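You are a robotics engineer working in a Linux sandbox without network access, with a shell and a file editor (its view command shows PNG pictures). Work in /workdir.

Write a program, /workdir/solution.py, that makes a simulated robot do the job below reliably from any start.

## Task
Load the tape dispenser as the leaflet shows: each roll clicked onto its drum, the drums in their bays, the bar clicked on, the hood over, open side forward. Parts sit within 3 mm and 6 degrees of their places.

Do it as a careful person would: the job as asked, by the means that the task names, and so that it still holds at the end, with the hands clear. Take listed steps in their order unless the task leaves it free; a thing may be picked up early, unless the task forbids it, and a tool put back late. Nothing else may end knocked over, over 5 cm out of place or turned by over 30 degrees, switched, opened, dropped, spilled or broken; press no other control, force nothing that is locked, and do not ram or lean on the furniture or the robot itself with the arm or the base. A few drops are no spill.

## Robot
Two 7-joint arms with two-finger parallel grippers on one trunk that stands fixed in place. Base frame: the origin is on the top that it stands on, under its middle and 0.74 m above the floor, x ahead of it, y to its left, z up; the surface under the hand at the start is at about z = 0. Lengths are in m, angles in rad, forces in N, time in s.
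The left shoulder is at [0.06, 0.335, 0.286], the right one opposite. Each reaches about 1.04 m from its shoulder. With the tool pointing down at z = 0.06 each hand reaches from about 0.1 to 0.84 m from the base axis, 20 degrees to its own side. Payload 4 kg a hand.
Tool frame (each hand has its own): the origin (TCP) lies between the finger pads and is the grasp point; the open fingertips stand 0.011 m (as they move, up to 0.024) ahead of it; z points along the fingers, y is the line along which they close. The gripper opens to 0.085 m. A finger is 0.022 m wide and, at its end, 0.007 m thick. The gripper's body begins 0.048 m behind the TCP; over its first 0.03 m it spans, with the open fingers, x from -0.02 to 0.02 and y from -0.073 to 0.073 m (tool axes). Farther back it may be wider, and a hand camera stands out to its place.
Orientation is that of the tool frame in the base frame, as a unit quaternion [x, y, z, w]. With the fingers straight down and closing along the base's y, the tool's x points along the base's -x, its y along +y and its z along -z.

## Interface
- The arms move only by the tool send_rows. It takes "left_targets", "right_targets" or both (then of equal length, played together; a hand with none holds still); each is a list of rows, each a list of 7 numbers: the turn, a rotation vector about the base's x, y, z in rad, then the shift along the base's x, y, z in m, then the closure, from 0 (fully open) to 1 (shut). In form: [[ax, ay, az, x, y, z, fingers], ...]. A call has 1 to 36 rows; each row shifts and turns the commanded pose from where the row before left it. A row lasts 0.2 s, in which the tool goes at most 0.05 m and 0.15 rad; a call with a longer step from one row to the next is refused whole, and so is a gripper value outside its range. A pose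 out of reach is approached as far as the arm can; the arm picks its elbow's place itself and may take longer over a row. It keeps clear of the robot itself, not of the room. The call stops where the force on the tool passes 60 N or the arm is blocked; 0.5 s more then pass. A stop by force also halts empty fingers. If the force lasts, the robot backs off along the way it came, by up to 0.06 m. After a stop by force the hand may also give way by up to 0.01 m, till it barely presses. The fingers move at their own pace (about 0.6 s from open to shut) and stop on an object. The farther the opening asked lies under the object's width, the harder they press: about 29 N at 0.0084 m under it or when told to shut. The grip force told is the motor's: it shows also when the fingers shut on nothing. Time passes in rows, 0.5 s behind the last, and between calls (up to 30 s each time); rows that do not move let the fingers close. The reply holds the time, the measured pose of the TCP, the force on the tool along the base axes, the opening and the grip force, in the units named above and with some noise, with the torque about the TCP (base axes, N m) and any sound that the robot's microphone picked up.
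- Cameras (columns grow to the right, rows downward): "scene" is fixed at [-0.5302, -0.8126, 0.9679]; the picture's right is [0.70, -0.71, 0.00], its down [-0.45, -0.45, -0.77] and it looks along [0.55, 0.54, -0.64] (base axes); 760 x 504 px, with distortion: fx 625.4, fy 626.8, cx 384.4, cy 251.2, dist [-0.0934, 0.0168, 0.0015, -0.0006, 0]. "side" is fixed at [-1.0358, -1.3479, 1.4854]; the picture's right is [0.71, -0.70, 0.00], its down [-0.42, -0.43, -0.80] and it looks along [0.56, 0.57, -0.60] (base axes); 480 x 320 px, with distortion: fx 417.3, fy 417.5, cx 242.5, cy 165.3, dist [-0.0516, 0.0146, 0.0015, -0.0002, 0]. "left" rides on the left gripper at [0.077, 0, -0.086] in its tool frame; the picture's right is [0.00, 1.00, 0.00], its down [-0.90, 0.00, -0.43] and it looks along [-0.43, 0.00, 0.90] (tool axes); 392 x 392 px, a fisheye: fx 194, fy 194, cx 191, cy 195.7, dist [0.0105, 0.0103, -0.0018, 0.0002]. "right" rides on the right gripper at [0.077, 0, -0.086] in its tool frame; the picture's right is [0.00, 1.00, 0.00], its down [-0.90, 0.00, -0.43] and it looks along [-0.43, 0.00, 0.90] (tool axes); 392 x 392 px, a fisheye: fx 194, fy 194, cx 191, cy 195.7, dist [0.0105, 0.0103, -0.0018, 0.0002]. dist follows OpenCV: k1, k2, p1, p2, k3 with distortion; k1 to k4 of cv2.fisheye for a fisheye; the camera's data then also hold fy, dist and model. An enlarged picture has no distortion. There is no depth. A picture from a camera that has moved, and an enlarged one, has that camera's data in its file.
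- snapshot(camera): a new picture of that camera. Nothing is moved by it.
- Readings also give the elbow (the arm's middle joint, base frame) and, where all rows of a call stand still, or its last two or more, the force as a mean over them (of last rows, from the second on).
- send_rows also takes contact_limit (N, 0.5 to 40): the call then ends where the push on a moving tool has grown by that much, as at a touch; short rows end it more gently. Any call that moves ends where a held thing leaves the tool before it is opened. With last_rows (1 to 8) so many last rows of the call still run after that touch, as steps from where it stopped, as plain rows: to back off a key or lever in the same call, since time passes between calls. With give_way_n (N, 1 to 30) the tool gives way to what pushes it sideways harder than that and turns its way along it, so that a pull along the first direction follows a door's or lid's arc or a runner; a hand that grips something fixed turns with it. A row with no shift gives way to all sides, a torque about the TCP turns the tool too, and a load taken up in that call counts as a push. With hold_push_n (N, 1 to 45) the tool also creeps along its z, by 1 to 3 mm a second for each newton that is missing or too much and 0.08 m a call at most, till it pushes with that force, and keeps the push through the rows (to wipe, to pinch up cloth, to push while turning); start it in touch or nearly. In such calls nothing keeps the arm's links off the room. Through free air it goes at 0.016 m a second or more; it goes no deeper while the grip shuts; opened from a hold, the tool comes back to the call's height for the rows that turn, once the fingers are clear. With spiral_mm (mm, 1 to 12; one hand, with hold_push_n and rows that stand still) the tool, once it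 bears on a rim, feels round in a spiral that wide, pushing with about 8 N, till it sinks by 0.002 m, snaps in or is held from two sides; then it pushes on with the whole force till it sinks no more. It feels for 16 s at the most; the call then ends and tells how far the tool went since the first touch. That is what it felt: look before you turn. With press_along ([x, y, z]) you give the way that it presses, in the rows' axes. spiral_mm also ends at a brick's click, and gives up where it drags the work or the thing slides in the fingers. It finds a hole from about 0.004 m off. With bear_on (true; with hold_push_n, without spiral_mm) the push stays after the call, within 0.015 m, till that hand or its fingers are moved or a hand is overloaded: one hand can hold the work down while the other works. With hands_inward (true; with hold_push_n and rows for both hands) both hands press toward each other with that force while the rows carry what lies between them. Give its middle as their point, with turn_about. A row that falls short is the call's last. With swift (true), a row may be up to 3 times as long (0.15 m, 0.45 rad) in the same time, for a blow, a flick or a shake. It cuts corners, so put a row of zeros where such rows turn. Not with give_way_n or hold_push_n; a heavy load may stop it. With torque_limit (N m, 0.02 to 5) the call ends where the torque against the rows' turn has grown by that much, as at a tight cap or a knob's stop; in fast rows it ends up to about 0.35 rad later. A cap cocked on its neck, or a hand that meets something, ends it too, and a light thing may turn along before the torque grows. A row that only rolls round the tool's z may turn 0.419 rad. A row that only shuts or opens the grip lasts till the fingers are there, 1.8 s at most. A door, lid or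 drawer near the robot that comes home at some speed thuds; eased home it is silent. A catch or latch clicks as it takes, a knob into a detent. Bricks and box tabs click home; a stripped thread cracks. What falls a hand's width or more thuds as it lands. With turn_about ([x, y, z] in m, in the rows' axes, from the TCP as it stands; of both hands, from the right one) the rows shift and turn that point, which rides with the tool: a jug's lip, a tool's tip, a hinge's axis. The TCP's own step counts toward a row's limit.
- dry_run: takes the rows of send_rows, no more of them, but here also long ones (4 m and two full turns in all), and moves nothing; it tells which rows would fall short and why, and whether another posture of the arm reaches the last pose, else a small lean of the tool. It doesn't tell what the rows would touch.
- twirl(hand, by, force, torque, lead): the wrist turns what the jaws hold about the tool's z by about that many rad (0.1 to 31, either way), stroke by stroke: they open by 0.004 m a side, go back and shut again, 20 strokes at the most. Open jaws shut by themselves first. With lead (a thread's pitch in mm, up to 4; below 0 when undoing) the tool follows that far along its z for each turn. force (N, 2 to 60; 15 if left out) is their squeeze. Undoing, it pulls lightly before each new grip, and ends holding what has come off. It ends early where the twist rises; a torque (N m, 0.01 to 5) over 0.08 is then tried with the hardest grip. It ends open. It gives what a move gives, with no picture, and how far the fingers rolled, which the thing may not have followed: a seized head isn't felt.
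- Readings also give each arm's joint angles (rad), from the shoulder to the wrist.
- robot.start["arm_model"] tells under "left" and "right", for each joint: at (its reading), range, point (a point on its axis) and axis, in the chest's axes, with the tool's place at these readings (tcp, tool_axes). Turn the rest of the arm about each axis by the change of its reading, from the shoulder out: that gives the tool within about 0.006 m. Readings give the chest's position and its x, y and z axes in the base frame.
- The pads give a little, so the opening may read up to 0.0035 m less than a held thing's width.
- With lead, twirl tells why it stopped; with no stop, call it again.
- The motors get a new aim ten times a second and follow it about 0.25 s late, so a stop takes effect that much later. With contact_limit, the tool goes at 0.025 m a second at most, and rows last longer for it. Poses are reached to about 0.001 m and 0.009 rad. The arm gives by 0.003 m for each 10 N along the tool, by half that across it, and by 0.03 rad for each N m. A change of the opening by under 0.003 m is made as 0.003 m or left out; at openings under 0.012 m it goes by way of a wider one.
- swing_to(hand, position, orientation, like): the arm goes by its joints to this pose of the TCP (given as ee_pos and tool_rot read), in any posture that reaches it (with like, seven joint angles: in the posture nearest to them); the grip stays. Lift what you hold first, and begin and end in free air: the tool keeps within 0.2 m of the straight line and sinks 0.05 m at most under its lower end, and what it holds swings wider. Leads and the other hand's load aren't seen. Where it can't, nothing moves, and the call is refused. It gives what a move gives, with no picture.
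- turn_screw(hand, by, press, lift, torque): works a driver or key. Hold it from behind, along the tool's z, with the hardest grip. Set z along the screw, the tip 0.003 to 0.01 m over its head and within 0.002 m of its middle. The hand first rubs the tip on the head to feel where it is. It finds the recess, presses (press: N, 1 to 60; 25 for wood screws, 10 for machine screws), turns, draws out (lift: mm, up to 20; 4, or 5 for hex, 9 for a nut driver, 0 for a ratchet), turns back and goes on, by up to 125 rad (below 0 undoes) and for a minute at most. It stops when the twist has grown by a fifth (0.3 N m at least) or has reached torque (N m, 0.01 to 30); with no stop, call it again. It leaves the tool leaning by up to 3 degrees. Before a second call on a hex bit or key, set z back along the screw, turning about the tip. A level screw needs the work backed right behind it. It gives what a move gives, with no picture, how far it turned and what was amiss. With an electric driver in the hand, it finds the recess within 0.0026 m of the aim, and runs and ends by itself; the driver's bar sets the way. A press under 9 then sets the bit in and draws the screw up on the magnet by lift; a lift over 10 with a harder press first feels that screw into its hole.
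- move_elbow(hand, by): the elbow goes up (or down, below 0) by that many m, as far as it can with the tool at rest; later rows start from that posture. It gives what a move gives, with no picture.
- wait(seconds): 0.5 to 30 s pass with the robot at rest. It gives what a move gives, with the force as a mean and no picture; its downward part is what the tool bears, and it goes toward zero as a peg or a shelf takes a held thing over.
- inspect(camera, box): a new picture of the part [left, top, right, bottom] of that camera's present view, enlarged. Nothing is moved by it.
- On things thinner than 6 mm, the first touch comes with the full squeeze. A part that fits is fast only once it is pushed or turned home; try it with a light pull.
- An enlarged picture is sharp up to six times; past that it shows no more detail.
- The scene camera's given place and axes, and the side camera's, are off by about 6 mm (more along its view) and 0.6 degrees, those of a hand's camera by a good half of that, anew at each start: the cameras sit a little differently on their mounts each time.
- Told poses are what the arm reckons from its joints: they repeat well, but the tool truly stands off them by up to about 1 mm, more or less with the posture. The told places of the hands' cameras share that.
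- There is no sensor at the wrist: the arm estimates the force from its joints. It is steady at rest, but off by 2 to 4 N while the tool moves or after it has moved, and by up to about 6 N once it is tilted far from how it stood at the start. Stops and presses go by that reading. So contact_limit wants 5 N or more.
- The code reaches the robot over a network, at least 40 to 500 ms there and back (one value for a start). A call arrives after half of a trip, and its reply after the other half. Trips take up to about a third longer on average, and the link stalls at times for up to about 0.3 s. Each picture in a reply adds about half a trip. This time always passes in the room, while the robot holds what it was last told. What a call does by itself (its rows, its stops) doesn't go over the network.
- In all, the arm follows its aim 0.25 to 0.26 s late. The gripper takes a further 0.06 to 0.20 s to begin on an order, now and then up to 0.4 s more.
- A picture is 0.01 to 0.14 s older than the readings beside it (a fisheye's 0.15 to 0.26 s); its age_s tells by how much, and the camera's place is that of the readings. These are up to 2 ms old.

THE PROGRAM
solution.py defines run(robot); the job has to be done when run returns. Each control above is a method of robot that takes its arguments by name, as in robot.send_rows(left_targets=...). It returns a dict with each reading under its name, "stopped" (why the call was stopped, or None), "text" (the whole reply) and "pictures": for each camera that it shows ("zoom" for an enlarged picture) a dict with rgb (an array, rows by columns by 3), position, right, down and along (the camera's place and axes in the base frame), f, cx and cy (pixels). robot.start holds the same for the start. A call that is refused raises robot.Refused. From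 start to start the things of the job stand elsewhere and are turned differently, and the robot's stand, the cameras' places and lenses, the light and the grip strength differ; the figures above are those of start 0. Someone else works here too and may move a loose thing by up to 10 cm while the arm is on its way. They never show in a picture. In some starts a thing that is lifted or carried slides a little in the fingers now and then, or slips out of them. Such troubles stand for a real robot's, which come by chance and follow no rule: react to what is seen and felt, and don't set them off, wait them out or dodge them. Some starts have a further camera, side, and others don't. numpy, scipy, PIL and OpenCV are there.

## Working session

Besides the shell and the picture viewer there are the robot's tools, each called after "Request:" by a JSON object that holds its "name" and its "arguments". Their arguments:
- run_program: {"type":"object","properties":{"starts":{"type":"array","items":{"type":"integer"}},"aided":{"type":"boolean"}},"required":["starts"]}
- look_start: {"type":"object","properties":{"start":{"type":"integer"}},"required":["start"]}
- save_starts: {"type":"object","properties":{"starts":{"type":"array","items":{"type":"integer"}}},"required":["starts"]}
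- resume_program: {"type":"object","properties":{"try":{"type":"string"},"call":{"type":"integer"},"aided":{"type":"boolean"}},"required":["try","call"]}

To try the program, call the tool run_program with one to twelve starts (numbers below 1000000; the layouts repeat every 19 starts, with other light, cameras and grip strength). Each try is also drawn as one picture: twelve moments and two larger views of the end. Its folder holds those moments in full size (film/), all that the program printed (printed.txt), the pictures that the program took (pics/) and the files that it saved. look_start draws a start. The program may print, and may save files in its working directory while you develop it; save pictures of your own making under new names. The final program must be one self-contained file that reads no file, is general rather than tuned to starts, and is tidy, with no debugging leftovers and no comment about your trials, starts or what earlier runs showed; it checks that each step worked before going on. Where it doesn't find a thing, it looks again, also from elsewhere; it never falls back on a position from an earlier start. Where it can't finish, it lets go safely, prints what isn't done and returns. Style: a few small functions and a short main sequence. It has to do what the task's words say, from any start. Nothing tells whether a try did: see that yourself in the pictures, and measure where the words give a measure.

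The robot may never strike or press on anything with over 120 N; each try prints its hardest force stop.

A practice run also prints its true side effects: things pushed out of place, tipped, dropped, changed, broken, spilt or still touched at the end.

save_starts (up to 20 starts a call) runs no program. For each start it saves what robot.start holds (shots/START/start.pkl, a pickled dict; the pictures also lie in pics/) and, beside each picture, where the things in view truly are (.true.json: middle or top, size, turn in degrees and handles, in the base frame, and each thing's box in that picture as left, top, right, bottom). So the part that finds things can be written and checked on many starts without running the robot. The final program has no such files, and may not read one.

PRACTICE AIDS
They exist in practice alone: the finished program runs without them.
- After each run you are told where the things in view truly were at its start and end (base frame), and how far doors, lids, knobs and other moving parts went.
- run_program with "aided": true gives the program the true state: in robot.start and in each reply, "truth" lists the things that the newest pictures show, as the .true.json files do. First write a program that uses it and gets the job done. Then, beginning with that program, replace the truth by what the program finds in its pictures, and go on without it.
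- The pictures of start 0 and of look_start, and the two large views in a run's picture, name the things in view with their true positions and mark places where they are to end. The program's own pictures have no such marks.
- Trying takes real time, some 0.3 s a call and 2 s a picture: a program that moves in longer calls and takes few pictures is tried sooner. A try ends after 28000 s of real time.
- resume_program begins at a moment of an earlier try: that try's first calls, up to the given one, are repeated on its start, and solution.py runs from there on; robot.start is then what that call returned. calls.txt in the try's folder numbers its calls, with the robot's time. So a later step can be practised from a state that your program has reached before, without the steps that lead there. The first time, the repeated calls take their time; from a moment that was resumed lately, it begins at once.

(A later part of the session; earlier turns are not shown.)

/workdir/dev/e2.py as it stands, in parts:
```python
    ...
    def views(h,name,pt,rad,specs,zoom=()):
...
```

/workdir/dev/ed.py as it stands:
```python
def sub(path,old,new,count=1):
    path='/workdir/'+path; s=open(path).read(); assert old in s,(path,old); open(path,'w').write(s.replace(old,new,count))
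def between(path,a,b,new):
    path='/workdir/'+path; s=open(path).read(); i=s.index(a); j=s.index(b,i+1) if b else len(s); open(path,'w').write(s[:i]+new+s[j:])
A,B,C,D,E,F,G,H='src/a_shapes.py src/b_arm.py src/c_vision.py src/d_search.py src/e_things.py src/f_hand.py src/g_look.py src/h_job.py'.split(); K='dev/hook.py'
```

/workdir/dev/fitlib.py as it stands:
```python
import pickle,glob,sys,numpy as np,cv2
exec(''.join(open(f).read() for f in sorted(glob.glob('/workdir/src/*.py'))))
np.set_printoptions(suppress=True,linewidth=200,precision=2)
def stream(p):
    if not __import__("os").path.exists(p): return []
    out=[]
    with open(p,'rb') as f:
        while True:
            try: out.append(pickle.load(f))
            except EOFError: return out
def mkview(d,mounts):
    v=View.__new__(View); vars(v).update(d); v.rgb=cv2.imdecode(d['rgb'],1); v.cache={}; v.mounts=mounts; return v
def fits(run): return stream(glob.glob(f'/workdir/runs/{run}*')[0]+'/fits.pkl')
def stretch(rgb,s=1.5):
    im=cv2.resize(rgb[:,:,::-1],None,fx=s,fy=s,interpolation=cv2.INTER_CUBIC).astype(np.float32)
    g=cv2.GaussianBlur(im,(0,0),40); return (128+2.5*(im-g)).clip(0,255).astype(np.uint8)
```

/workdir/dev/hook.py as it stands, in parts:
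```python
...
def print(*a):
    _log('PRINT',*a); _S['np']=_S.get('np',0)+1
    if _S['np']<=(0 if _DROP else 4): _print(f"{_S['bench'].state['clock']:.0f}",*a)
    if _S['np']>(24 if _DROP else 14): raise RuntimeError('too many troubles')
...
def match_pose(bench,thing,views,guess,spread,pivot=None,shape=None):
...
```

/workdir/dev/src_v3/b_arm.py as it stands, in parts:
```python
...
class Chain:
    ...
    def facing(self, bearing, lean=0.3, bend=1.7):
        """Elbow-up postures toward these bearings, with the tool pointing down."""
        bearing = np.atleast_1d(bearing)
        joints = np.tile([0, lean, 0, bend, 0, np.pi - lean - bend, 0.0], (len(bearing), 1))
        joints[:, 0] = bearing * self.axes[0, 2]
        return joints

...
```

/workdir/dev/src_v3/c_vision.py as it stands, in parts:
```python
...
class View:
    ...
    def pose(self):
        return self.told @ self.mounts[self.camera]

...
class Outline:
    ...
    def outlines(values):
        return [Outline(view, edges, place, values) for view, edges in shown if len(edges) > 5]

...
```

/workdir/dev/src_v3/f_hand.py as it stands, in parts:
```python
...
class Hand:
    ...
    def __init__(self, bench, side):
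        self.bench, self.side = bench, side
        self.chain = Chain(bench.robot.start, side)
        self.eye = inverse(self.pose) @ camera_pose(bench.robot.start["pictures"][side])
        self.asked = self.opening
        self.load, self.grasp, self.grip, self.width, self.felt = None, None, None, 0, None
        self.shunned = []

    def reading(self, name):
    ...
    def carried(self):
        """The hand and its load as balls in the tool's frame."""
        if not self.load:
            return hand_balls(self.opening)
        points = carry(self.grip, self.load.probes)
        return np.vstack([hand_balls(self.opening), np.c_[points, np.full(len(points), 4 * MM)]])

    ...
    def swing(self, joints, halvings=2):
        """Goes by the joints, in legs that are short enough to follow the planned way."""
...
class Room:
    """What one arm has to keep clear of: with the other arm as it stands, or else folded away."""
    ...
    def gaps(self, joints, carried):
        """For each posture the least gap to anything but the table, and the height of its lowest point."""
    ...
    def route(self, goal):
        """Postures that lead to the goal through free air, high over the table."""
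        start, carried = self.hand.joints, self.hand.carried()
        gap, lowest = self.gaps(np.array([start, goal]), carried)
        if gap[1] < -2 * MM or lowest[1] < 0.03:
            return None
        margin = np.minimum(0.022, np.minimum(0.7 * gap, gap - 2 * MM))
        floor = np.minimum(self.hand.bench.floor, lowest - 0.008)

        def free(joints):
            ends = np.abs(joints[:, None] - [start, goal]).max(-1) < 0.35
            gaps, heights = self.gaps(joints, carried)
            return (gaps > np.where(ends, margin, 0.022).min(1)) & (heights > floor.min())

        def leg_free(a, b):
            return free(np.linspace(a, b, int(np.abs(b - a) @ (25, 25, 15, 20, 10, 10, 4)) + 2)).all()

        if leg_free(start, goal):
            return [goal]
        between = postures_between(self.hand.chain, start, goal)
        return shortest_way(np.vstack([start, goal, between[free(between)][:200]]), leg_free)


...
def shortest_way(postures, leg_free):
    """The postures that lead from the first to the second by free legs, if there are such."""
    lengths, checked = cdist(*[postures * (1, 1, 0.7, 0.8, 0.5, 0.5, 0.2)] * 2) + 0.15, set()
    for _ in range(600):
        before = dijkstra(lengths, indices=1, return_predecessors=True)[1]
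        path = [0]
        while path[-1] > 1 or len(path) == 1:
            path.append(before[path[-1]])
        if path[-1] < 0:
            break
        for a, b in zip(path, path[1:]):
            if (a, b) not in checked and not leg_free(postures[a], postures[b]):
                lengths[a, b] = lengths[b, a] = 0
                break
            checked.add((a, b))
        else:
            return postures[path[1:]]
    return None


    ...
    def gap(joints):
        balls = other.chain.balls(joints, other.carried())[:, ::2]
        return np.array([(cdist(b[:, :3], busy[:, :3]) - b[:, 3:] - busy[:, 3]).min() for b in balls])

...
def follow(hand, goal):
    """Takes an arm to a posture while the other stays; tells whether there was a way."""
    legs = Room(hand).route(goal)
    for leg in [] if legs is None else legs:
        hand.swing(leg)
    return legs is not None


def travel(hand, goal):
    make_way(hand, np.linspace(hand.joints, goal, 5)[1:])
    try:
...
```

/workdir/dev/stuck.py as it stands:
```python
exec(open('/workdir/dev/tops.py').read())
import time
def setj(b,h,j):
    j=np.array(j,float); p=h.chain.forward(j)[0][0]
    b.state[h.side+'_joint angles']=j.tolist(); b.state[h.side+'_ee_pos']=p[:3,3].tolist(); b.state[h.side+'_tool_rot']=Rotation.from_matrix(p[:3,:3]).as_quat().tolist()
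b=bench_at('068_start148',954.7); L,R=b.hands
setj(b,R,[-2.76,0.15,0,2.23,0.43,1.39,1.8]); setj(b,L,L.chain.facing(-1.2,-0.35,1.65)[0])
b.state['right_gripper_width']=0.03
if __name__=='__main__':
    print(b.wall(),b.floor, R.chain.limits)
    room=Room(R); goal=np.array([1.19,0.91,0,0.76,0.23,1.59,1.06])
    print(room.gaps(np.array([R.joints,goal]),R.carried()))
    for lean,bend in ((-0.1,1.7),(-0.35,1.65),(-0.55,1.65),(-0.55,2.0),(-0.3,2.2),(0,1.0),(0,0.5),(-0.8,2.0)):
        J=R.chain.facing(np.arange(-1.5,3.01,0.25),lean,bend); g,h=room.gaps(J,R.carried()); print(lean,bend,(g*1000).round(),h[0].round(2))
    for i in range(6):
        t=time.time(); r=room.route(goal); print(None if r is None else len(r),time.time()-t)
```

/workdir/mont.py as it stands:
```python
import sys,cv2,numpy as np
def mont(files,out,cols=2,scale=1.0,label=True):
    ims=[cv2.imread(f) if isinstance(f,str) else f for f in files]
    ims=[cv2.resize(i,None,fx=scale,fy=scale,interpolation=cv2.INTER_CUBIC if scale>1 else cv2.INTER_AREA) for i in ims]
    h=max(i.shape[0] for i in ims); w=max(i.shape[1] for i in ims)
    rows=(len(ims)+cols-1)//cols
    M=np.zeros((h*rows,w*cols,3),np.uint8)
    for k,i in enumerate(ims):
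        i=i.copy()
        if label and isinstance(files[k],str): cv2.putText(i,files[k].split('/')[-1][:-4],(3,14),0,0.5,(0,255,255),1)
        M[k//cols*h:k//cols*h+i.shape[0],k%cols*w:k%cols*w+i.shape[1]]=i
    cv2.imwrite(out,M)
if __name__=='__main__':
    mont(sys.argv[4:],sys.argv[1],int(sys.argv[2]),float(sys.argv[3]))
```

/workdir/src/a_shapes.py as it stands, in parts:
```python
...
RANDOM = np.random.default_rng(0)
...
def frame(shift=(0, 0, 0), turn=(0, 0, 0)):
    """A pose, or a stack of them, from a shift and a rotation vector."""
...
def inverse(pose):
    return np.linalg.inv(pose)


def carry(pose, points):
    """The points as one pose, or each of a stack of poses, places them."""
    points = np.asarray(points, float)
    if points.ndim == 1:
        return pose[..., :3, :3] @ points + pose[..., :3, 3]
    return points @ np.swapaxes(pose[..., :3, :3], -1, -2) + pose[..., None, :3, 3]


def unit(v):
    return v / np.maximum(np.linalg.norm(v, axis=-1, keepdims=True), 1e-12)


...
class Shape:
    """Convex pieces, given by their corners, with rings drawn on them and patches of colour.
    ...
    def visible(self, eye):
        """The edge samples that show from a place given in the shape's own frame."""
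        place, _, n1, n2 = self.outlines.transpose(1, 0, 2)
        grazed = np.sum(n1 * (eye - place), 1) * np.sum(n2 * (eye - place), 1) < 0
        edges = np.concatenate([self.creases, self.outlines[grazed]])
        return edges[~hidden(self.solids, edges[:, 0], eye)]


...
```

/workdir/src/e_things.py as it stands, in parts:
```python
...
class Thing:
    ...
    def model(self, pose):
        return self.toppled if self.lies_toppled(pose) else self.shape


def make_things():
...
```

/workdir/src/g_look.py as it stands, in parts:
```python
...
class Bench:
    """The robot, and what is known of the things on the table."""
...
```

```bash
cd /workdir; python3 mont.py /tmp/m.png 3 0.7 runs/068_start148/f199.jpg runs/068_start148/f200.jpg runs/068_start148/f201.jpg runs/068_start148/f202.jpg runs/068_start148/f203.jpg runs/068_start148/f206.jpg; cat src/c_vision.py
```

```text
# ---------------------------------------------------------------- pictures

def camera_pose(picture):
    axes = np.column_stack([picture["right"], picture["down"], picture["along"]])
    return frame(picture["position"], Rotation.from_matrix(axes).as_rotvec())


class View:
    """A picture with its camera, and the balls of the robot that may be in the way."""

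    def __init__(self, picture, camera, mounts, body):
        self.rgb, self.camera, self.mounts = picture["rgb"], camera, mounts
        self.told = camera_pose(picture)
        self.focal = np.array([picture["f"], picture.get("fy", picture["f"])])
        self.middle = np.array([picture["cx"], picture["cy"]])
        self.model, self.lens = picture.get("model"), picture.get("dist")
        self.size = np.array(self.rgb.shape[1::-1])
        self.body = body[np.linalg.norm(body[:, :3] - picture["position"], axis=1) > body[:, 3] + 0.02]
        self.cache = {}

    @property
    def pose(self):
        return self.told @ self.mounts[self.camera]

    def project(self, points):
        """Pixels of the points; far outside the picture for those that the lens doesn't take in."""
        pose = self.pose
        local = (points - pose[:3, 3]) @ pose[:3, :3]
        flat = local[..., :2] / np.maximum(local[..., 2:], 1e-6)
        square = np.sum(flat * flat, -1, keepdims=True).clip(1e-12, 9)
        if self.model == "fisheye":
            angle = np.arctan(np.sqrt(square))
            flat = flat * angle * np.polyval([*self.lens[::-1], 1], angle * angle) / np.sqrt(square)
        elif self.model:
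            k1, k2, p1, p2, k3 = self.lens
            skew = np.array([p2, p1])
            flat = flat * (np.polyval([k3, k2, k1, 1], square) + 2 * flat @ skew[:, None]) + square * skew
        return np.where(square < 3.5, flat * self.focal + self.middle, -1e4)

    def shows(self, points, margin=3):
        """Which points are in the picture and not behind the robot."""
        pixels = self.project(points)
        shown = np.all((pixels > margin) & (pixels < self.size - 1 - margin), 1)
        eye = self.pose[:3, 3]
        rays, centres = points[shown] - eye, self.body[:, :3] - eye
        along = unit(rays) @ centres.T
        gap = self.body[:, 3] ** 2 - np.sum(centres * centres, 1) + along ** 2
        front = along - np.sqrt(gap.clip(0)) < np.linalg.norm(rays, axis=1, keepdims=True)
        shown[shown] = ~np.any((gap > 0) & (along > 0) & front, 1)
        return shown

    def edge_field(self, blur):
        """The structure tensor of the picture, with the level of its grain."""
        if blur not in self.cache:
            self.cache[blur] = edge_tensor(self.rgb.astype(np.float32), blur)
        return self.cache[blur]

    def edge_pull(self, width):
        """The directions of the picture's edges, smeared over so many pixels."""
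        tensor, grain = self.edge_field(1.2)
        return cv2.GaussianBlur(tensor[..., 1:] / (tensor[..., :1] + 8 * grain), (0, 0), max(0.8, width))

    def scale(self, point):
        """Pixels for each metre at a point."""
        return self.focal[0] / np.linalg.norm(point - self.pose[:3, 3])


def edge_tensor(image, blur):
    """For each pixel the edge's energy and its direction, as cosine and sine of twice the angle."""
    image = cv2.GaussianBlur(image, (0, 0), blur)
    across, down = cv2.Sobel(image, -1, 1, 0), cv2.Sobel(image, -1, 0, 1)
    xx, yy, xy = (cv2.transform(product, np.ones((1, 3), np.float32))
                  for product in (across * across, down * down, across * down))
    return np.dstack([xx + yy, xx - yy, 2 * xy]), float(np.median((xx + yy)[::3, ::3])) + 1e-6


def sample(image, pixels):
    pixels = pixels.astype(np.float32)
    return cv2.remap(image, pixels[..., 0], pixels[..., 1], cv2.INTER_LINEAR)


def doubled(normals):
    return np.stack([normals[..., 0] ** 2 - normals[..., 1] ** 2, 2 * normals[..., 0] * normals[..., 1]], -1)


# ---------------------------------------------------------------- fitting a model to close views

class Outline:
    """The edges of a model in one view, and how they move there with the model's parameters."""

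    def __init__(self, view, edges, place, values):
        self.view = view
        points = place(values, edges[:, 0])
        self.pixels = view.project(points)
        along = unit(view.project(place(values, edges[:, 0] + 0.1 * MM * edges[:, 1])) - self.pixels)
        self.normals = along[:, ::-1] * (1, -1)
        self.rates = np.stack([(view.project(place(values + nudge, edges[:, 0])) - self.pixels) / 1e-5
                               for nudge in 1e-5 * np.eye(len(values))], -1).clip(-1e5, 1e5)
        self.scale = view.scale(points.mean(0))

    def support(self, steps, slack):
        """How well the picture's edges bear out each of many steps of the parameters."""
        field = self.view.edge_pull(slack * self.scale)
        some = slice(None, None, 1 + len(self.pixels) // 250)
        pixels = self.pixels[some] + np.moveaxis(self.rates[some] @ steps.T, -1, 0)
        return np.sum(sample(field, pixels) * doubled(self.normals[some]), (1, 2)) * some.step

    def match(self, reach):
        """Offset (m) of the nearest like edge across each sample, and the trust in it."""
        tensor, grain = self.view.edge_field(1.0)
        span = max(2.0, round(reach * self.scale))
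        offsets = np.arange(-span, span + 0.1, 0.5)
        line = sample(tensor, self.pixels[:, None] + offsets[:, None] * self.normals[:, None])
        response = np.sum(line[..., 1:] * doubled(self.normals)[:, None], -1)
        before, here, after = response[:, :-2], response[:, 1:-1], response[:, 2:]
        trust = (here / (line[:, 1:-1, 0] + 6 * grain) * (here >= before) * (here > after)).clip(0)
        merit = trust * np.exp(-0.7 * (offsets[1:-1] / span) ** 2) * here.clip(1e-9) ** 0.15
        best = np.arange(len(merit)), merit.argmax(1)
        vertex = (before - after)[best] / (before - 2 * here + after)[best].clip(None, -1e-9)
        return (offsets[1:-1][best[1]] + 0.25 * vertex.clip(-1, 1)) / self.scale, trust[best]


def fit(views, edges_in, place, spread):
    """The parameters that lay a model's edges on those of the pictures, and the share that fits.

    place(values, points) puts model points into the room; spread tells how far each value
    may be from zero. A random search that narrows is followed by robust least squares.
    """
    def outlines(values):
        return [Outline(view, edges, place, values) for view, edges in shown if len(edges) > 5]

    values, cover = np.zeros(len(spread)), np.diag(spread ** 2)
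    shown = [(view, edges_in(values, view)) for view in views]
    for slack in (2.0, 1.5, 1.1, 0.8, 0.6, 0.4):
        if not (lines := outlines(values)):
            return values, 0.0
        steps = np.vstack([0 * values, RANDOM.multivariate_normal(0 * values, cover, 1200)])
        merit = sum(line.support(steps, slack * MM) for line in lines)
        merit *= np.exp(-0.02 * np.mean(((values + steps) / spread) ** 2, 1))
        best = steps[np.argsort(-merit)[:24]]
        cover = 1.5 * np.cov(best.T) + 0.08 * cover
        values = values + best[0]
    shown = [(view, edges_in(values, view)) for view in views]
    for reach in (2.0, 1.5, 1.0, 1.0, 0.8):
        if not (lines := outlines(values)):
            return values, 0.0
        values, share = refine(lines, values, spread, reach)
    return values, share


def refine(lines, values, spread, reach):
    """Moves the outlines onto like edges within so many mm; gives the new values and the share that fits."""
    rates = np.vstack([np.einsum("ni,nij->nj", k.normals, k.rates) / k.scale for k in lines])
    offset, trust = np.hstack([line.match(reach * MM) for line in lines])
    pixel = np.hstack([np.full(len(k.pixels), max(1 / k.scale, 0.3 * MM)) for k in lines])
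    step = 0 * values
    for _ in range(5):
        weight = trust ** 2 / (pixel ** 2 * reach + (offset - rates @ step) ** 2) / 8
        step = np.linalg.solve(rates.T @ (rates * weight[:, None]) + np.diag(spread ** -2.0),
                               rates.T @ (weight * offset) - values / spread ** 2)
    return values + step, float(np.mean((trust > 0.4) & (np.abs(offset - rates @ step) < 0.25 * MM + 0.7 * pixel)))
```

View /tmp/m.png

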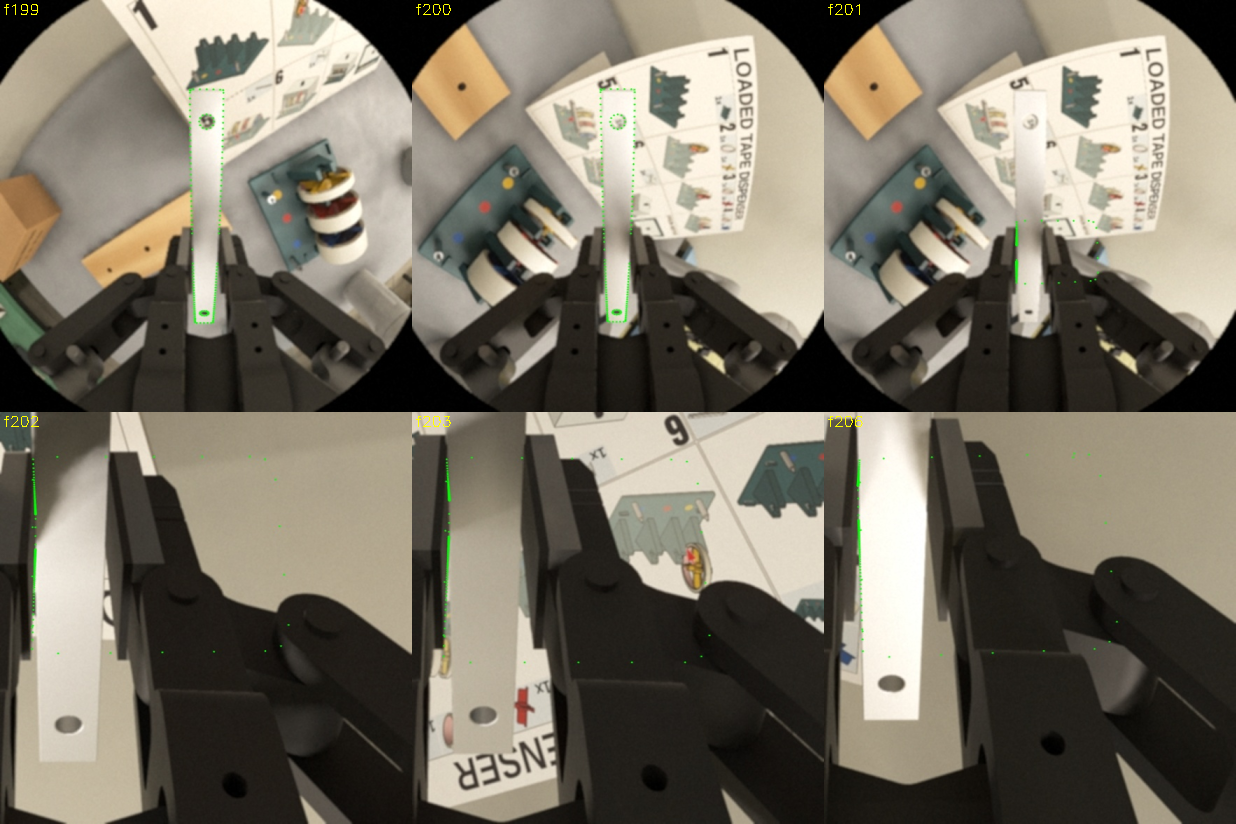

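```bash
cd /workdir; python3 - <<'E'
import glob,re
n=0
for f in sorted(glob.glob('runs/0[456]*/log.txt')):
    ctx=''
    for l in open(f):
        w=l.split()
        if len(w)<2: continue
        if not w[1].startswith('fit#'): ctx=w[1]; continue
        if ctx=='locate_load':
            n+=1
            m=re.search(r'\] ([\d.]+)deg',l)
            if m and float(m[1])>18: print(f.split('/')[1],l.strip()[:170])
print(n)
E
```

```text
044_start52 211.9   fit#47 12 mm roll l1 share 0.20 d [2.26 0.16 0.1 ] 21.6deg err [187.95  22.54 120.42] tilt 21.8/0 yaw -39.3/-79.0 0.1s
044_start52 234.7   fit#51 12 mm roll l1 share 0.13 d [ 1.86  0.57 -1.02] 20.6deg err [188.4   21.54 119.57] tilt 20.8/0 yaw -39.0/-78.0 0.1s
044_start52 234.7   fit#52 12 mm roll l1 share 0.18 d [ 3.9   0.35 -3.56] 26.1deg err [190.45  21.32 117.04] tilt 26.4/0 yaw -40.8/-78.0 0.1s
044_start52 257.7   fit#57 12 mm roll l1 share 0.16 d [4.34 0.57 0.75] 25.1deg err [191.09  19.53 121.36] tilt 25.4/0 yaw -40.3/-78.0 0.1s
044_start52 280.3   fit#62 12 mm roll l1 share 0.13 d [ 6.91  0.88 -8.38] 37.7deg err [193.21  19.55 112.1 ] tilt 37.8/0 yaw -44.1/-78.0 0.1s
044_start52 303.0   fit#67 12 mm roll l1 share 0.11 d [ 5.67  0.69 -0.12] 26.4deg err [190.42  18.79 121.04] tilt 26.5/0 yaw -40.7/-78.0 0.1s
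044_start52 325.7   fit#72 12 mm roll l1 share 0.17 d [ 2.1   0.22 -3.98] 26.7deg err [186.2   17.76 116.43] tilt 26.8/0 yaw -40.5/-77.0 0.1s
044_start52 348.4   fit#76 12 mm roll l1 share 0.11 d [ 1.3   0.21 -0.11] 19.6deg err [186.28  15.96 120.48] tilt 19.6/0 yaw -39.3/-77.0 0.1s
044_start52 348.4   fit#77 12 mm roll l1 share 0.12 d [ 8.71  1.16 -8.45] 38.0deg err [193.69  16.91 112.15] tilt 38.1/0 yaw -44.4/-77.0 0.1s
044_start54 526.7   fit#145 loaded yellow drum* r1 share 0.64 d [ 0.27 -1.3  13.55] 18.6deg err [-0.32 -3.52  0.9 ] tilt 89.7/89 yaw -100.0/-101.0 0.1s
044_start54 570.2   fit#155 loaded yellow drum r1 share 0.65 d [ 0.49 -4.07  3.23] 24.7deg err [-1.13 -4.02  1.36] tilt 89.7/90 yaw 100.9/98.0 0.1s
044_start58 587.8   fit#110 36 mm roll l1 share 0.14 d [ 1.73  1.83 15.24] 27.9deg err [335.03 234.75 160.43] tilt 27.8/0 yaw -32.6/94.0 0.1s
045_start58 577.4   fit#101 36 mm roll l1 share 0.31 d [0.53 6.5  5.31] 34.8deg err [255.51 278.6  151.88] tilt 34.9/0 yaw 23.1/106.0 0.1s
045_start63 638.8   fit#107 36 mm roll r1 share 0.43 d [ 4.47 -0.07  4.62] 23.0deg err [203.32 388.75 149.36] tilt 22.9/0 yaw 76.0/-68.0 0.1s
047_start66 411.5   fit#72 24 mm roll l1 share 0.21 d [  2.81   2.53 -10.07] 26.7deg err [263.37 324.82 125.18] tilt 26.3/0 yaw 78.9/132.0 0.1s
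051_start86 519.9   fit#99 36 mm roll l1 share 0.50 d [ 0.06  1.38 33.03] 22.5deg err [338.92 473.05 178.82] tilt 22.3/0 yaw 152.7/-143.0 0.1s
051_start86 531.3   fit#101 36 mm roll l1 share 0.21 d [-0.    5.72 10.48] 19.0deg err [338.57 475.63  71.5 ] tilt 19.2/0 yaw 152.2/-143.0 0.1s
059_start114 530.2   fit#98 24 mm roll l1 share 0.32 d [ 1.41  0.06 13.11] 19.1deg err [193.66  -2.91 143.4 ] tilt 19.2/0 yaw -163.6/32.0 0.1s
059_start116 324.1   fit#54 12 mm roll l1 share 0.34 d [-5.68 -4.85 11.1 ] 45.9deg err [ -2.43  -8.21 109.31] tilt 45.6/12 yaw -45.8/-55.0 0.1s
060_start111 1268.8   fit#58 hood r1 share 0.42 d [-16.33  30.91   3.87] 40.7deg err [-35.81  69.87 -15.16] tilt 40.2/49 yaw 28.2/28.0 0.0s
060_start111 1272.9   fit#62 hood r1 share 0.40 d [-16.05  31.1    4.47] 40.1deg err [-34.99  69.4  -13.31] tilt 39.9/48 yaw 28.0/27.0 0.0s
060_start111 1276.8   fit#66 hood r1 share 0.46 d [-16.56  30.31  10.61] 42.9deg err [-36.5   68.56  -7.  ] tilt 42.9/47 yaw 28.1/28.0 0.0s
060_start111 1300.5   fit#70 hood r1 share 0.65 d [-26.86 -32.4   13.58] 45.0deg err [ 0.31 -1.33 -3.36] tilt 44.9/45 yaw -40.7/-41.0 0.0s
068_start148 1046.2   fit#201 bar l1 share 0.82 d [-6.87  4.77  6.4 ] 50.7deg err [-6.28  5.6   7.57] tilt 116.7/135 yaw -131.3/-170.0 0.0s
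068_start148 1237.1   fit#209 bar l1 share 0.13 d [ -1.91   3.55 -30.67] 23.4deg err [ -9.04   8.08 -19.08] tilt 95.9/170 yaw 129.8/140.0 0.1s
6243
```

```bash
cd /workdir; cat > dev/stuck2.py <<'E'
__name__='x'
exec(open('/workdir/dev/stuck.py').read())
import sys
mode=sys.argv[1]
def postures_between(chain, start, goal, count=500):
    along, drawn_in, scatter, lean = RANDOM.uniform((-0.1, 0, 0, -0.6), (1.1, 1.5, 1.3, 0), (count, 4)).T[..., None]
    joints = start + along * (goal - start)
    if mode=='a': 
        joints += drawn_in.clip(0,1) * (np.vstack([chain.facing(0, l) for l in lean[:,0]]) - joints) * (0, 1, 1, 1, 1, 1, 0)
    if mode=='b':
        joints += drawn_in.clip(0,1) * (np.vstack([chain.facing(0, l, 1.3) for l in lean[:,0]]) - joints) * (0, 1, 1, 1, 1, 1, 0)
    if mode=='c':
        joints += drawn_in.clip(0,1) * (chain.facing(0, -0.3, 1.2) - joints) * (0, 1, 1, 1, 1, 1, 0)
    if mode=='d':
        joints += drawn_in/1.5 * (chain.facing(0, -0.3, 1.2) - joints) * (0, 1, 1, 1, 1, 1, 0)
    joints += scatter * RANDOM.normal(size=(count, 7)) * (0.3, 0.2, 0.05, 0.25, 0.2, 0.3, 0.3)
    return joints.clip(chain.limits[:, 0] + 0.1, chain.limits[:, 1] - 0.1)
room=Room(R)
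for goal in ([1.19,0.91,0,0.76,0.23,1.59,1.06],[0.59,0.02,0,1.78,-0.73,1.12,-1.78],[1.47,0.92,0,2.11,1.84,1.55,-1.3]):
  for i in range(2):
    t=time.time(); r=room.route(np.array(goal)); print(mode,None if r is None else len(r),round(time.time()-t,1))
    if r is not None and i==0: print(r)
E
nproc; for m in a b c d; do OMP_NUM_THREADS=1 python3 dev/stuck2.py $m > /tmp/s_$m.txt 2>&1 & done; wait; cat /tmp/s_[abcd].txt
```

```text
2
a None 20.8
a None 18.0
a None 10.9
a None 10.6
a None 22.2
a None 18.0
b None 19.6
b None 16.6
b None 11.2
b None 11.6
b None 20.8
b None 18.5
c None 17.2
c None 14.5
c None 10.7
c None 11.2
c None 21.7
c None 20.1
d None 20.3
d None 17.5
d None 10.9
d None 11.4
d None 23.7
d None 16.9
```

```bash
cd /workdir; sed -i 's/L.chain.facing(-1.2,-0.35,1.65)/L.chain.facing(0.9,-0.35,1.65)/' dev/stuck.py; cat > dev/stuck3.py <<'E'
__name__='x'
exec(open('/workdir/dev/stuck.py').read())
room=Room(R)
print(R.chain.points[:2], b.things['leaflet'].pose[:3,3])
for j0 in np.arange(-2.8,1.3,0.25):
    J=np.array([[j0,l,0,e,0,w,r] for l in np.arange(-0.9,0.5,0.1) for e in np.arange(0.3,2.45,0.2) for w in (0.5,1.2,1.8) for r in (0,1.6)])
    g,h=room.gaps(J,R.carried()); ok=(g>0.022)&(h>0.145)
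    k=np.argmax(g-(h<0.145))
    print(round(j0,2),ok.mean().round(2),J[k],g[k].round(3), J[ok][:,1].min() if ok.any() else '',J[ok][:,1].max() if ok.any() else '')
for i in range(3):
    t=time.time(); r=room.route(np.array([0.59,0.02,0,1.78,-0.73,1.12,-1.78])); print(r,round(time.time()-t,1))
E
python3 dev/stuck3.py; awk '$1>=718 && $1<=800' runs/068_start148/log.txt | grep -E 'travel|follow'; awk '$2>=718 && $2<=800' runs/068_start148/calls.txt
```

```text
[[ 0.06 -0.33  0.16]
 [ 0.06 -0.33  0.29]] [ 0.4 -0.1  0. ]
-2.8 0.64 [-2.8 -0.2  0.   0.3  0.   0.5  0. ] 0.06 -0.5000000000000001 0.3999999999999998
-2.55 0.9 [-2.55 -0.7   0.    0.9   0.    0.5   0.  ] 0.06 -0.9 0.3999999999999998
-2.3 0.92 [-2.3 -0.9  0.   0.3  0.   0.5  0. ] 0.06 -0.9 0.3999999999999998
-2.05 0.4 [-2.05 -0.9   0.    0.3   0.    0.5   0.  ] 0.06 -0.9 0.19999999999999962
-1.8 0.27 [-1.8 -0.9  0.   0.3  0.   0.5  0. ] 0.06 -0.9 -0.20000000000000018
-1.55 0.2 [-1.55 -0.8   0.    0.3   0.    0.5   0.  ] 0.06 -0.9 -0.20000000000000018
-1.3 0.09 [-1.3 -0.6  0.   0.5  0.   0.5  0. ] 0.06 -0.7000000000000001 -0.20000000000000018
-1.05 0.04 [-1.05 -0.5   0.    0.5   0.    0.5   0.  ] 0.06 -0.6000000000000001 -0.20000000000000018
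-0.8 0.09 [-0.8 -0.6  0.   0.7  0.   0.5  0. ] 0.06 -0.9 -0.20000000000000018
-0.55 0.13 [-0.55 -0.9   0.    0.3   0.    0.5   0.  ] 0.06 -0.9 -0.20000000000000018
-0.3 0.18 [-0.3 -0.9  0.   0.3  0.   0.5  0. ] 0.06 -0.9 -0.20000000000000018
-0.05 0.21 [-0.05 -0.9   0.    0.3   0.    0.5   0.  ] 0.06 -0.9 -0.20000000000000018
0.2 0.29 [ 0.2 -0.9  0.   0.3  0.   0.5  0. ] 0.06 -0.9 -0.20000000000000018
0.45 0.46 [ 0.45 -0.9   0.    0.3   0.    0.5   0.  ] 0.06 -0.9 -2.220446049250313e-16
0.7 0.91 [ 0.7 -0.9  0.   0.3  0.   0.5  0. ] 0.06 -0.9 0.3999999999999998
0.95 0.92 [ 0.95 -0.6   0.    0.5   0.    0.5   0.  ] 0.06 -0.9 0.3999999999999998
1.2 0.58 [ 1.2 -0.2  0.   0.3  0.   0.5  0. ] 0.06 -0.40000000000000013 0.3999999999999998
None 5.9
None 6.0
None 6.8
  718.8 travel left [ 1.09  0.66 -0.    1.25 -0.34  1.42  2.13] [ 0.2  -0.16  0.22] 22deg
  725.0 travel right [-2.74  0.29  0.    2.18  0.43  1.32  1.75] [-0.13 -0.27  0.21] 42deg
  737.1 travel left [ 0.73  0.24 -0.    2.29 -0.92  0.99  0.72] [0.11 0.01 0.21] 42deg
  743.6 travel right [-3.01 -0.09  0.11  1.71  0.14  1.88 -1.29] [-0.11 -0.29  0.4 ] 22deg
  755.5 travel left [ 1.39  0.48  0.    1.63 -0.    1.04  1.75] [ 0.14 -0.13  0.19] 0deg
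  765.6 travel right [ 1.39  0.62 -0.    1.68  0.01  1.57  0.45] [ 0.11 -0.06  0.19] 42deg
  771.4  -> follow NO WAY
  771.4 travel left [ 0.86  0.1  -0.    1.99 -0.43  1.1   1.26] [0.17 0.01 0.26] 22deg
  785.3 travel right [-2.76  0.15  0.    2.23  0.43  1.39  1.8 ] [-0.1  -0.26  0.24] 42deg
407 718.8 s send_rows
408 718.9 s inspect
409 719.0 s inspect
410 722.8 s swing_to
411 725.0 s swing_to
412 725.0 s snapshot
413 731.2 s swing_to
414 734.5 s swing_to
415 737.1 s swing_to
416 737.1 s snapshot
417 740.8 s swing_to
418 743.6 s swing_to
419 743.7 s snapshot
420 748.0 s swing_to
421 751.8 s swing_to
422 755.5 s swing_to
423 755.6 s snapshot
424 760.5 s swing_to
425 763.8 s swing_to
426 765.6 s swing_to
427 765.7 s inspect
428 769.0 s swing_to
429 771.4 s swing_to
430 785.3 s swing_to
431 785.4 s inspect
432 789.9 s swing_to
433 793.6 s swing_to
434 797.4 s swing_to
435 797.5 s inspect
```

```bash
cd /workdir; cat > dev/stuck2.py <<'E'
__name__='x'
exec(open('/workdir/dev/stuck.py').read())
import sys
mode=sys.argv[1]
def postures_between(chain, start, goal, count=500):
    along, drawn_in, scatter = RANDOM.uniform((-0.1, 0, 0), (1.1, 1, 1.3), (count, 3)).T[..., None]
    joints = start + along * (goal - start)
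    joints += drawn_in * (chain.facing(0, -0.1) - joints) * (0, 1, 1, 1, 1, 1, 0)
    joints += scatter * RANDOM.normal(size=(count, 7)) * (0.3, 0.2, 0.05, 0.25, 0.2, 0.3, 0.3)
    if mode=='a': joints[::10, 1:6] = (-0.35, 0, 0.6, 0, 0.6)
    if mode=='b': joints[::10, 1:6] = (-0.45, 0, 0.8, 0, 0.7)
    return joints.clip(chain.limits[:, 0] + 0.1, chain.limits[:, 1] - 0.1)
room=Room(R)
for goal in ([1.19,0.91,0,0.76,0.23,1.59,1.06],[0.59,0.02,0,1.78,-0.73,1.12,-1.78],[1.47,0.92,0,2.11,1.84,1.55,-1.3]):
  for i in range(2):
    t=time.time(); r=room.route(np.array(goal)); print(mode,None if r is None else len(r),round(time.time()-t,1))
    if r is not None and i==0: print(r)
E
for m in a b; do OMP_NUM_THREADS=1 python3 dev/stuck2.py $m > /tmp/s_$m.txt 2>&1 & done; wait; cat /tmp/s_[ab].txt; grep -c "NO WAY" runs/0[56]*/log.txt | grep -v ':0' | tr '\n' ' ' | sed 's/runs\///g; s/\/log.txt//g'
```

```text
a None 11.2
a None 9.2
a None 6.0
a None 5.0
a None 11.6
a None 11.9
b None 11.3
b None 9.5
b None 5.9
b None 5.0
b None 11.8
b None 12.1
051_start91:1 059_start110:9 059_start113:1 059_start116:4 062_start121:25 063_start129:3 063_start132:4 066_start1003:2 068_start148:21 
```

```bash
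cd /workdir; cat > dev/stuck3.py <<'E'
__name__='x'
exec(open('/workdir/dev/stuck.py').read())
room=Room(R)
goal=np.array([0.59,0.02,0,1.78,-0.73,1.12,-1.78])
def prof(a,c):
    g,h=room.gaps(np.linspace(a,c,25),R.carried()); print((g*1000).round(),h.min().round(2))
A=np.array([-2.6,-.35,0,.6,0,.6,1.5]); B=np.array([0.59,-.35,0,.6,0,.6,-1.5])
prof(R.joints,A); prof(A,B); prof(B,goal)
def sw(postures,leg_free):
    print(len(postures), np.histogram(postures[:,0],np.arange(-3,1.1,.5))[0])
    print(sum(leg_free(postures[0],p) for p in postures[2:]),sum(leg_free(postures[1],p) for p in postures[2:]))
shortest_way=sw
room.route(goal)
E
python3 dev/stuck3.py
```

```text
[49. 60. 60. 60. 60. 60. 60. 60. 60. 60. 60. 60. 60. 60. 60. 60. 60. 60. 60. 60. 60. 60. 60. 60. 60.] 0.21
[ 60.  60.  60.  60.  60.  60.  43.  30.  14.  -1. -12. -19. -23. -22. -26. -26. -22. -14.  -2.  11.  27.  47.  45.  48.  55.] 0.31
[55. 51. 48. 46. 45. 44. 43. 44. 45. 47. 50. 53. 58. 60. 60. 60. 60. 60. 60. 59. 58. 57. 56. 55. 55.] 0.31
176 [73 38  0  1  0  0  6 53]
109 63
```

```bash
cd /workdir; cp -r src dev/src_v4; cat > dev/endon.py <<'E'
exec(open('/workdir/dev/fitlib.py').read())
import types
old=Shape.visible
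def new(self,eye):
    e=old(self,eye); return e[np.abs(np.sum(e[:,1]*unit(eye-e[:,0]),1))<0.97]
things=make_things()
class B: pass
b=B(); b.things=things; b.unhidden=types.MethodType(Bench.unhidden,b)
rows=[]
for run in sys.argv[1:]:
    for f in fits(run):
        if f['rival']: continue
        for k,p in f['things'].items(): things[k].pose=p
        t=things[f['name']]; views=[mkview(d,f['mounts']) for d in f['views']]
        v=views[-1]; eye=carry(inverse(f['pose']),v.pose[:3,3]); sh=t.model(f['guess'])
        a,c=len(old(sh,eye)),len(new(sh,eye))
        if c>0.985*a: continue
        r=[]
        for fn in (old,new):
            Shape.visible=fn; RANDOM=np.random.default_rng(1)
            p,s=match_pose(b,t,views,f['guess'],f['spread'],f['pivot'])
            r+=[s,np.linalg.norm(carry(p,t.middle)-f['truth']['centre'])*1000 if f['truth'] else np.nan]
        rows.append((t.kind+('L' if t.pinched else ''),c/a,*r))
        if abs(r[0]-r[2])>0.07: print(run,f['n'],f['name'],round(c/a,2),np.round(r,2))
for k in sorted({r[0] for r in rows}):
    a=np.array([r[1:] for r in rows if r[0]==k and r[2]>0.4 and r[3]<4])
    if len(a): print(k,len(a),a.mean(0).round(3))
E
(OMP_NUM_THREADS=1 python3 dev/endon.py 068_start148 068_start150 068_start152 > /tmp/e1.txt 2>&1 &  OMP_NUM_THREADS=1 python3 dev/endon.py 068_start149 068_start151 068_start153 068_start154 > /tmp/e2.txt 2>&1; wait); cat /tmp/e1.txt /tmp/e2.txt
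```

```text
068_start148 42 blue drum 0.82 [0.8  0.93 0.94 0.85]
068_start148 189 dispenser 0.96 [0.47 1.61 0.57 1.1 ]
068_start148 192 dispenser 0.97 [0.44 0.88 0.53 1.07]
068_start148 193 dispenser 0.97 [0.46 0.72 0.56 1.28]
068_start148 202 bar 0.17 [ 0.87 12.11  0.18 13.59]
068_start148 203 bar 0.17 [ 0.86 13.31  0.4  12.08]
068_start148 205 bar 0.17 [ 0.9  13.89  0.29 12.65]
068_start148 207 bar 0.17 [ 0.88 15.9   0.18 14.61]
068_start148 209 bar 0.84 [ 0.29 17.43  0.48 19.09]
068_start150 36 red drum 0.87 [0.9  0.34 0.97 0.26]
068_start150 40 blue drum 0.83 [0.87 0.76 0.96 0.7 ]
068_start150 200 dispenser 0.87 [0.14 7.57 0.43 2.23]
068_start150 212 dispenser 0.92 [0.39 1.48 0.17 7.54]
068_start152 50 blue drum 0.82 [0.83 1.52 0.97 1.27]
068_start152 67 loaded yellow drum 0.89 [0.66 2.81 0.8  0.97]
068_start152 68 loaded yellow drum 0.89 [0.7  5.71 0.77 2.41]
068_start152 69 loaded yellow drum 0.89 [0.71 4.15 0.82 0.85]
068_start152 96 loaded red drum 0.85 [0.67 1.25 0.74 1.27]
bar 28 [0.93 0.88 1.34 0.9  1.38]
board 1 [0.97 0.76 0.86 0.78 0.88]
dispenser 55 [0.94 0.63 1.7  0.64 1.7 ]
drum 18 [0.9  0.85 1.18 0.88 1.17]
drumL 62 [0.89 0.74 1.36 0.77 1.32]
roll 9 [0.92 0.89 1.46 0.9  1.51]
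068_start151 60 loaded yellow drum 0.88 [0.74 1.21 0.86 1.11]
068_start151 80 loaded red drum 0.77 [0.77 1.49 0.86 1.5 ]
068_start151 144 dispenser 0.96 [0.36 2.42 0.47 1.65]
068_start151 145 dispenser 0.96 [0.36 2.59 0.46 1.81]
068_start153 95 loaded red drum 0.8 [0.78 0.94 0.85 0.95]
068_start153 105 loaded red drum 0.86 [0.73 1.11 0.81 1.14]
068_start153 157 dispenser 0.89 [0.41 1.26 0.32 1.23]
068_start153 170 dispenser 0.94 [ 0.24  1.39  0.17 10.35]
068_start154 30 bar 0.98 [ 0.52 16.51  0.67 16.48]
068_start154 46 blue drum 0.83 [0.85 1.17 0.96 1.34]
068_start154 70 loaded yellow drum 0.76 [0.71 2.26 0.8  2.32]
bar 14 [0.96 0.88 0.92 0.89 1.  ]
board 1 [0.98 0.74 1.19 0.74 1.2 ]
dispenser 75 [0.94 0.62 1.15 0.63 1.14]
drum 34 [0.93 0.87 1.53 0.89 1.52]
drumL 73 [0.89 0.78 1.32 0.81 1.33]
roll 6 [0.97 0.87 0.99 0.87 1.03]
```

```bash
cd /workdir; python3 - <<'E'
exec(open('/workdir/dev/ed.py').read())
sub(A,'''        """The edge samples that show from a place given in the shape's own frame."""
''','''        """The edge samples that show, and not end-on, from a place given in the shape's own frame."""
''')
sub(A,'''        edges = np.concatenate([self.creases, self.outlines[grazed]])
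''','''        edges = np.concatenate([self.creases, self.outlines[grazed]])
        edges = edges[np.abs(np.sum(edges[:, 1] * unit(eye - edges[:, 0]), 1)) < 0.97]
''')
sub(F,"        self.shunned = []\n","        self.shunned, self.trail = [], [self.joints]\n")
sub(F,'''        """Postures that lead to the goal through free air, high over the table."""
''','''        """Postures that lead to the goal through free air, high over the table.

        The arm's trail is among those tried, so that it finds back through a narrow gap.
        """
''')
sub(F,"        between = postures_between(self.hand.chain, start, goal)\n","        between = np.vstack([self.hand.trail[-30:], postures_between(self.hand.chain, start, goal)])\n")
sub(F,'''    legs = Room(hand).route(goal)
    for leg in [] if legs is None else legs:
        hand.swing(leg)
    return legs is not None
''','''    legs = Room(hand).route(goal)
    if legs is None:
        return False
    hand.trail += [hand.joints, *legs]
    for leg in legs:
        hand.swing(leg)
    return True
''')
E
cat > dev/stuck4.py <<'E'
__name__='x'
exec(open('/workdir/dev/stuck.py').read())
back=R.joints; front=np.array([1.39,-0.06,0,2.03,0.01,1.16,0.52])
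# a way in, made of hand-picked postures
room=Room(R)
way=[front,np.array([0.6,-.5,0,.5,0,.5,0]),np.array([-1.05,-.5,0,.5,0,.5,0]),np.array([-2.3,-.5,0,.5,0,.5,0]),back]
for a,c in zip(way,way[1:]): print((room.gaps(np.linspace(a,c,12),R.carried())[0]*1000).round())
R.trail+=way+[back]
for goal in ([1.19,0.91,0,0.76,0.23,1.59,1.06],[0.59,0.02,0,1.78,-0.73,1.12,-1.78],[1.47,0.92,0,2.11,1.84,1.55,-1.3]):
    t=time.time(); r=Room(R).route(np.array(goal)); print(r,round(time.time()-t,1))
E
python3 dev/stuck4.py
```

```text
[60. 60. 60. 60. 60. 60. 60. 60. 60. 60. 60. 60.]
[60. 60. 60. 60. 60. 60. 60. 60. 60. 60. 60. 60.]
[60. 60. 60. 60. 60. 60. 60. 60. 60. 60. 60. 60.]
[60. 60. 60. 60. 60. 60. 60. 60. 60. 60. 60. 49.]
None 11.4
None 5.6
None 11.2
```

```bash
cd /workdir; python3 - <<'E'
exec(open('/workdir/dev/ed.py').read())
sub(F,'''    """The postures that lead from the first to the second by free legs, if there are such."""
''','''    """The postures that lead from the first to the second by free legs, if there are such.

    The more legs have turned out blocked, the more the search prefers short ones.
    """
''')
sub(F,'''    for _ in range(600):
        before = dijkstra(lengths, indices=1''','''    for blocked in range(600):
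        before = dijkstra(lengths ** (1 + blocked // 100), indices=1''')
E
python3 dev/stuck4.py; cat > dev/stuck5.py <<'E'
__name__='x'
exec(open('/workdir/dev/stuck.py').read())
back=R.joints; front=np.array([1.39,-0.06,0,2.03,0.01,1.16,0.52])
for i in range(5):
    R.trail=[front]; setj(b,R,front); t=time.time(); r=Room(R).route(back); print('in',None if r is None else len(r),round(time.time()-t,1))
    if r is None: continue
    R.trail+=[front,*r]; setj(b,R,back); t=time.time(); r=Room(R).route(np.array([0.59,0.02,0,1.78,-0.73,1.12,-1.78])); print('   out',None if r is None else len(r),round(time.time()-t,1))
E
python3 dev/stuck5.py
```

```text
[60. 60. 60. 60. 60. 60. 60. 60. 60. 60. 60. 60.]
[60. 60. 60. 60. 60. 60. 60. 60. 60. 60. 60. 60.]
[60. 60. 60. 60. 60. 60. 60. 60. 60. 60. 60. 60.]
[60. 60. 60. 60. 60. 60. 60. 60. 60. 60. 60. 49.]
[[-2.74  0.05  0.02  1.93  0.22  1.14  1.62]
 [-2.7  -0.05 -0.02  1.78  0.43  1.2   1.6 ]
 [-2.58 -0.04  0.02  1.41  0.24  1.01  1.77]
 [-2.3  -0.5   0.    0.5   0.    0.5   0.  ]
 [-1.05 -0.5   0.    0.5   0.    0.5   0.  ]
 [ 0.6  -0.5   0.    0.5   0.    0.5   0.  ]
 [ 0.86  0.23 -0.05  0.83  0.25  1.38  1.16]
 [ 1.07  0.61 -0.01  1.03  0.19  1.62  1.13]
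 [ 1.12  0.7  -0.01  0.94  0.24  1.65  0.99]
 [ 1.19  0.91  0.    0.76  0.23  1.59  1.06]] 2.8
[[-2.58  0.1  -0.    2.13  0.27  1.33  1.85]
 [-2.54  0.05  0.02  1.92  0.27  1.09  1.56]
 [-2.42 -0.19  0.01  1.72  0.19  1.02  0.57]
 [-2.3  -0.5   0.    0.5   0.    0.5   0.  ]
 [-1.05 -0.5   0.    0.5   0.    0.5   0.  ]
 [ 0.6  -0.5   0.    0.5   0.    0.5   0.  ]
 [ 0.76 -0.17  0.01  1.29 -0.15  1.26 -1.43]
 [ 0.61 -0.14  0.11  1.55 -0.42  1.09 -1.35]
 [ 0.59  0.02  0.    1.78 -0.73  1.12 -1.78]] 1.4
[[-2.66  0.03  0.02  1.94  0.01  1.37  1.69]
 [-2.62  0.02 -0.04  1.63 -0.02  1.43  1.81]
 [-2.36 -0.13 -0.07  1.31 -0.03  0.98  1.86]
 [-2.3  -0.5   0.    0.5   0.    0.5   0.  ]
 [-1.05 -0.5   0.    0.5   0.    0.5   0.  ]
 [ 0.6  -0.5   0.    0.5   0.    0.5   0.  ]
 [ 0.8  -0.18 -0.01  1.54  0.15  1.31 -1.39]
 [ 1.07  0.06 -0.01  1.7   0.55  1.52 -0.88]
 [ 1.21  0.37  0.03  1.88  0.75  1.71 -1.14]
 [ 1.3   0.58 -0.01  1.91  1.23  1.69 -1.26]
 [ 1.31  0.78  0.    2.08  1.64  1.59 -1.23]
 [ 1.47  0.92  0.    2.11  1.84  1.55 -1.3 ]] 2.7
in None 5.4
in None 5.9
in None 5.6
in None 5.4
in None 5.7
```

```bash
cd /workdir; python3 - <<'E'
exec(open('/workdir/dev/ed.py').read())
sub(F,'''    if legs is None:
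        return False
    hand.trail += [hand.joints, *legs]
    for leg in legs:
        hand.swing(leg)
    return True
''','''    for leg in [] if legs is None else legs:
        hand.trail.extend(np.linspace(hand.joints, leg, int(np.abs(leg - hand.joints)[:6].max() / 0.5) + 2))
        hand.swing(leg)
    return legs is not None
''')
sub(F,"self.hand.trail[-30:]","self.hand.trail[-70:]")
sub(F,"between[free(between)][:200]","between[free(between)][:240]")
E
cat > dev/stuck5.py <<'E'
__name__='x'
exec(open('/workdir/dev/stuck.py').read())
back=R.joints; front=np.array([1.39,-0.06,0,2.03,0.01,1.16,0.52])
way=[front,np.array([0.2,-.6,0,1,0,1.2,0]),np.array([-2.,-.6,0,1,0,1.2,0]),back]
for a,c in zip(way,way[1:]): print((Room(R).gaps(np.linspace(a,c,12),R.carried())[0]*1000).round()); R.trail.extend(np.linspace(a,c,int(np.abs(c-a)[:6].max()/.5)+2))
for goal in ([1.19,0.91,0,0.76,0.23,1.59,1.06],[0.59,0.02,0,1.78,-0.73,1.12,-1.78],[1.47,0.92,0,2.11,1.84,1.55,-1.3]):
    t=time.time(); r=Room(R).route(np.array(goal)); print(None if r is None else len(r),round(time.time()-t,1))
E
python3 dev/stuck5.py; sed -n '/def route/,/^def strain/p' src/f_hand.py
```

```text
[60. 60. 60. 60. 60. 60. 60. 60. 37. 24. 24. 33.]
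[ 33.   2. -23. -40. -49. -49. -49. -39. -22.   3.  34.  58.]
[58. 55. 60. 60. 60. 60. 60. 60. 60. 60. 60. 49.]
None 6.4
None 5.0
None 6.7
    def route(self, goal):
        """Postures that lead to the goal through free air, high over the table.

        The arm's trail is among those tried, so that it finds back through a narrow gap.
        """
        start, carried = self.hand.joints, self.hand.carried()
        gap, lowest = self.gaps(np.array([start, goal]), carried)
        if gap[1] < -2 * MM or lowest[1] < 0.03:
            return None
        margin = np.minimum(0.022, np.minimum(0.7 * gap, gap - 2 * MM))
        floor = np.minimum(self.hand.bench.floor, lowest - 0.008)

        def free(joints):
            ends = np.abs(joints[:, None] - [start, goal]).max(-1) < 0.35
            gaps, heights = self.gaps(joints, carried)
            return (gaps > np.where(ends, margin, 0.022).min(1)) & (heights > floor.min())

        def leg_free(a, b):
            return free(np.linspace(a, b, int(np.abs(b - a) @ (25, 25, 15, 20, 10, 10, 4)) + 2)).all()

        if leg_free(start, goal):
            return [goal]
        between = np.vstack([self.hand.trail[-70:], postures_between(self.hand.chain, start, goal)])
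        return shortest_way(np.vstack([start, goal, between[free(between)][:240]]), leg_free)


def postures_between(chain, start, goal, count=500):
    """Random postures about the way between two, with the arm more or less drawn in."""
    along, drawn_in, scatter = RANDOM.uniform((-0.1, 0, 0), (1.1, 1, 1.3), (count, 3)).T[..., None]
    joints = start + along * (goal - start)
    joints += drawn_in * (chain.facing(0, -0.1) - joints) * (0, 1, 1, 1, 1, 1, 0)
    joints += scatter * RANDOM.normal(size=(count, 7)) * (0.3, 0.2, 0.05, 0.25, 0.2, 0.3, 0.3)
    return joints.clip(chain.limits[:, 0] + 0.1, chain.limits[:, 1] - 0.1)


def shortest_way(postures, leg_free):
    """The postures that lead from the first to the second by free legs, if there are such.

    The more legs have turned out blocked, the more the search prefers short ones.
    """
    lengths, checked = cdist(*[postures * (1, 1, 0.7, 0.8, 0.5, 0.5, 0.2)] * 2) + 0.15, set()
    for blocked in range(600):
        before = dijkstra(lengths ** (1 + blocked // 100), indices=1, return_predecessors=True)[1]
        path = [0]
        while path[-1] > 1 or len(path) == 1:
            path.append(before[path[-1]])
        if path[-1] < 0:
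            break
        for a, b in zip(path, path[1:]):
            if (a, b) not in checked and not leg_free(postures[a], postures[b]):
                lengths[a, b] = lengths[b, a] = 0
                break
            checked.add((a, b))
        else:
            return postures[path[1:]]
    return None


def strain(joints):
```

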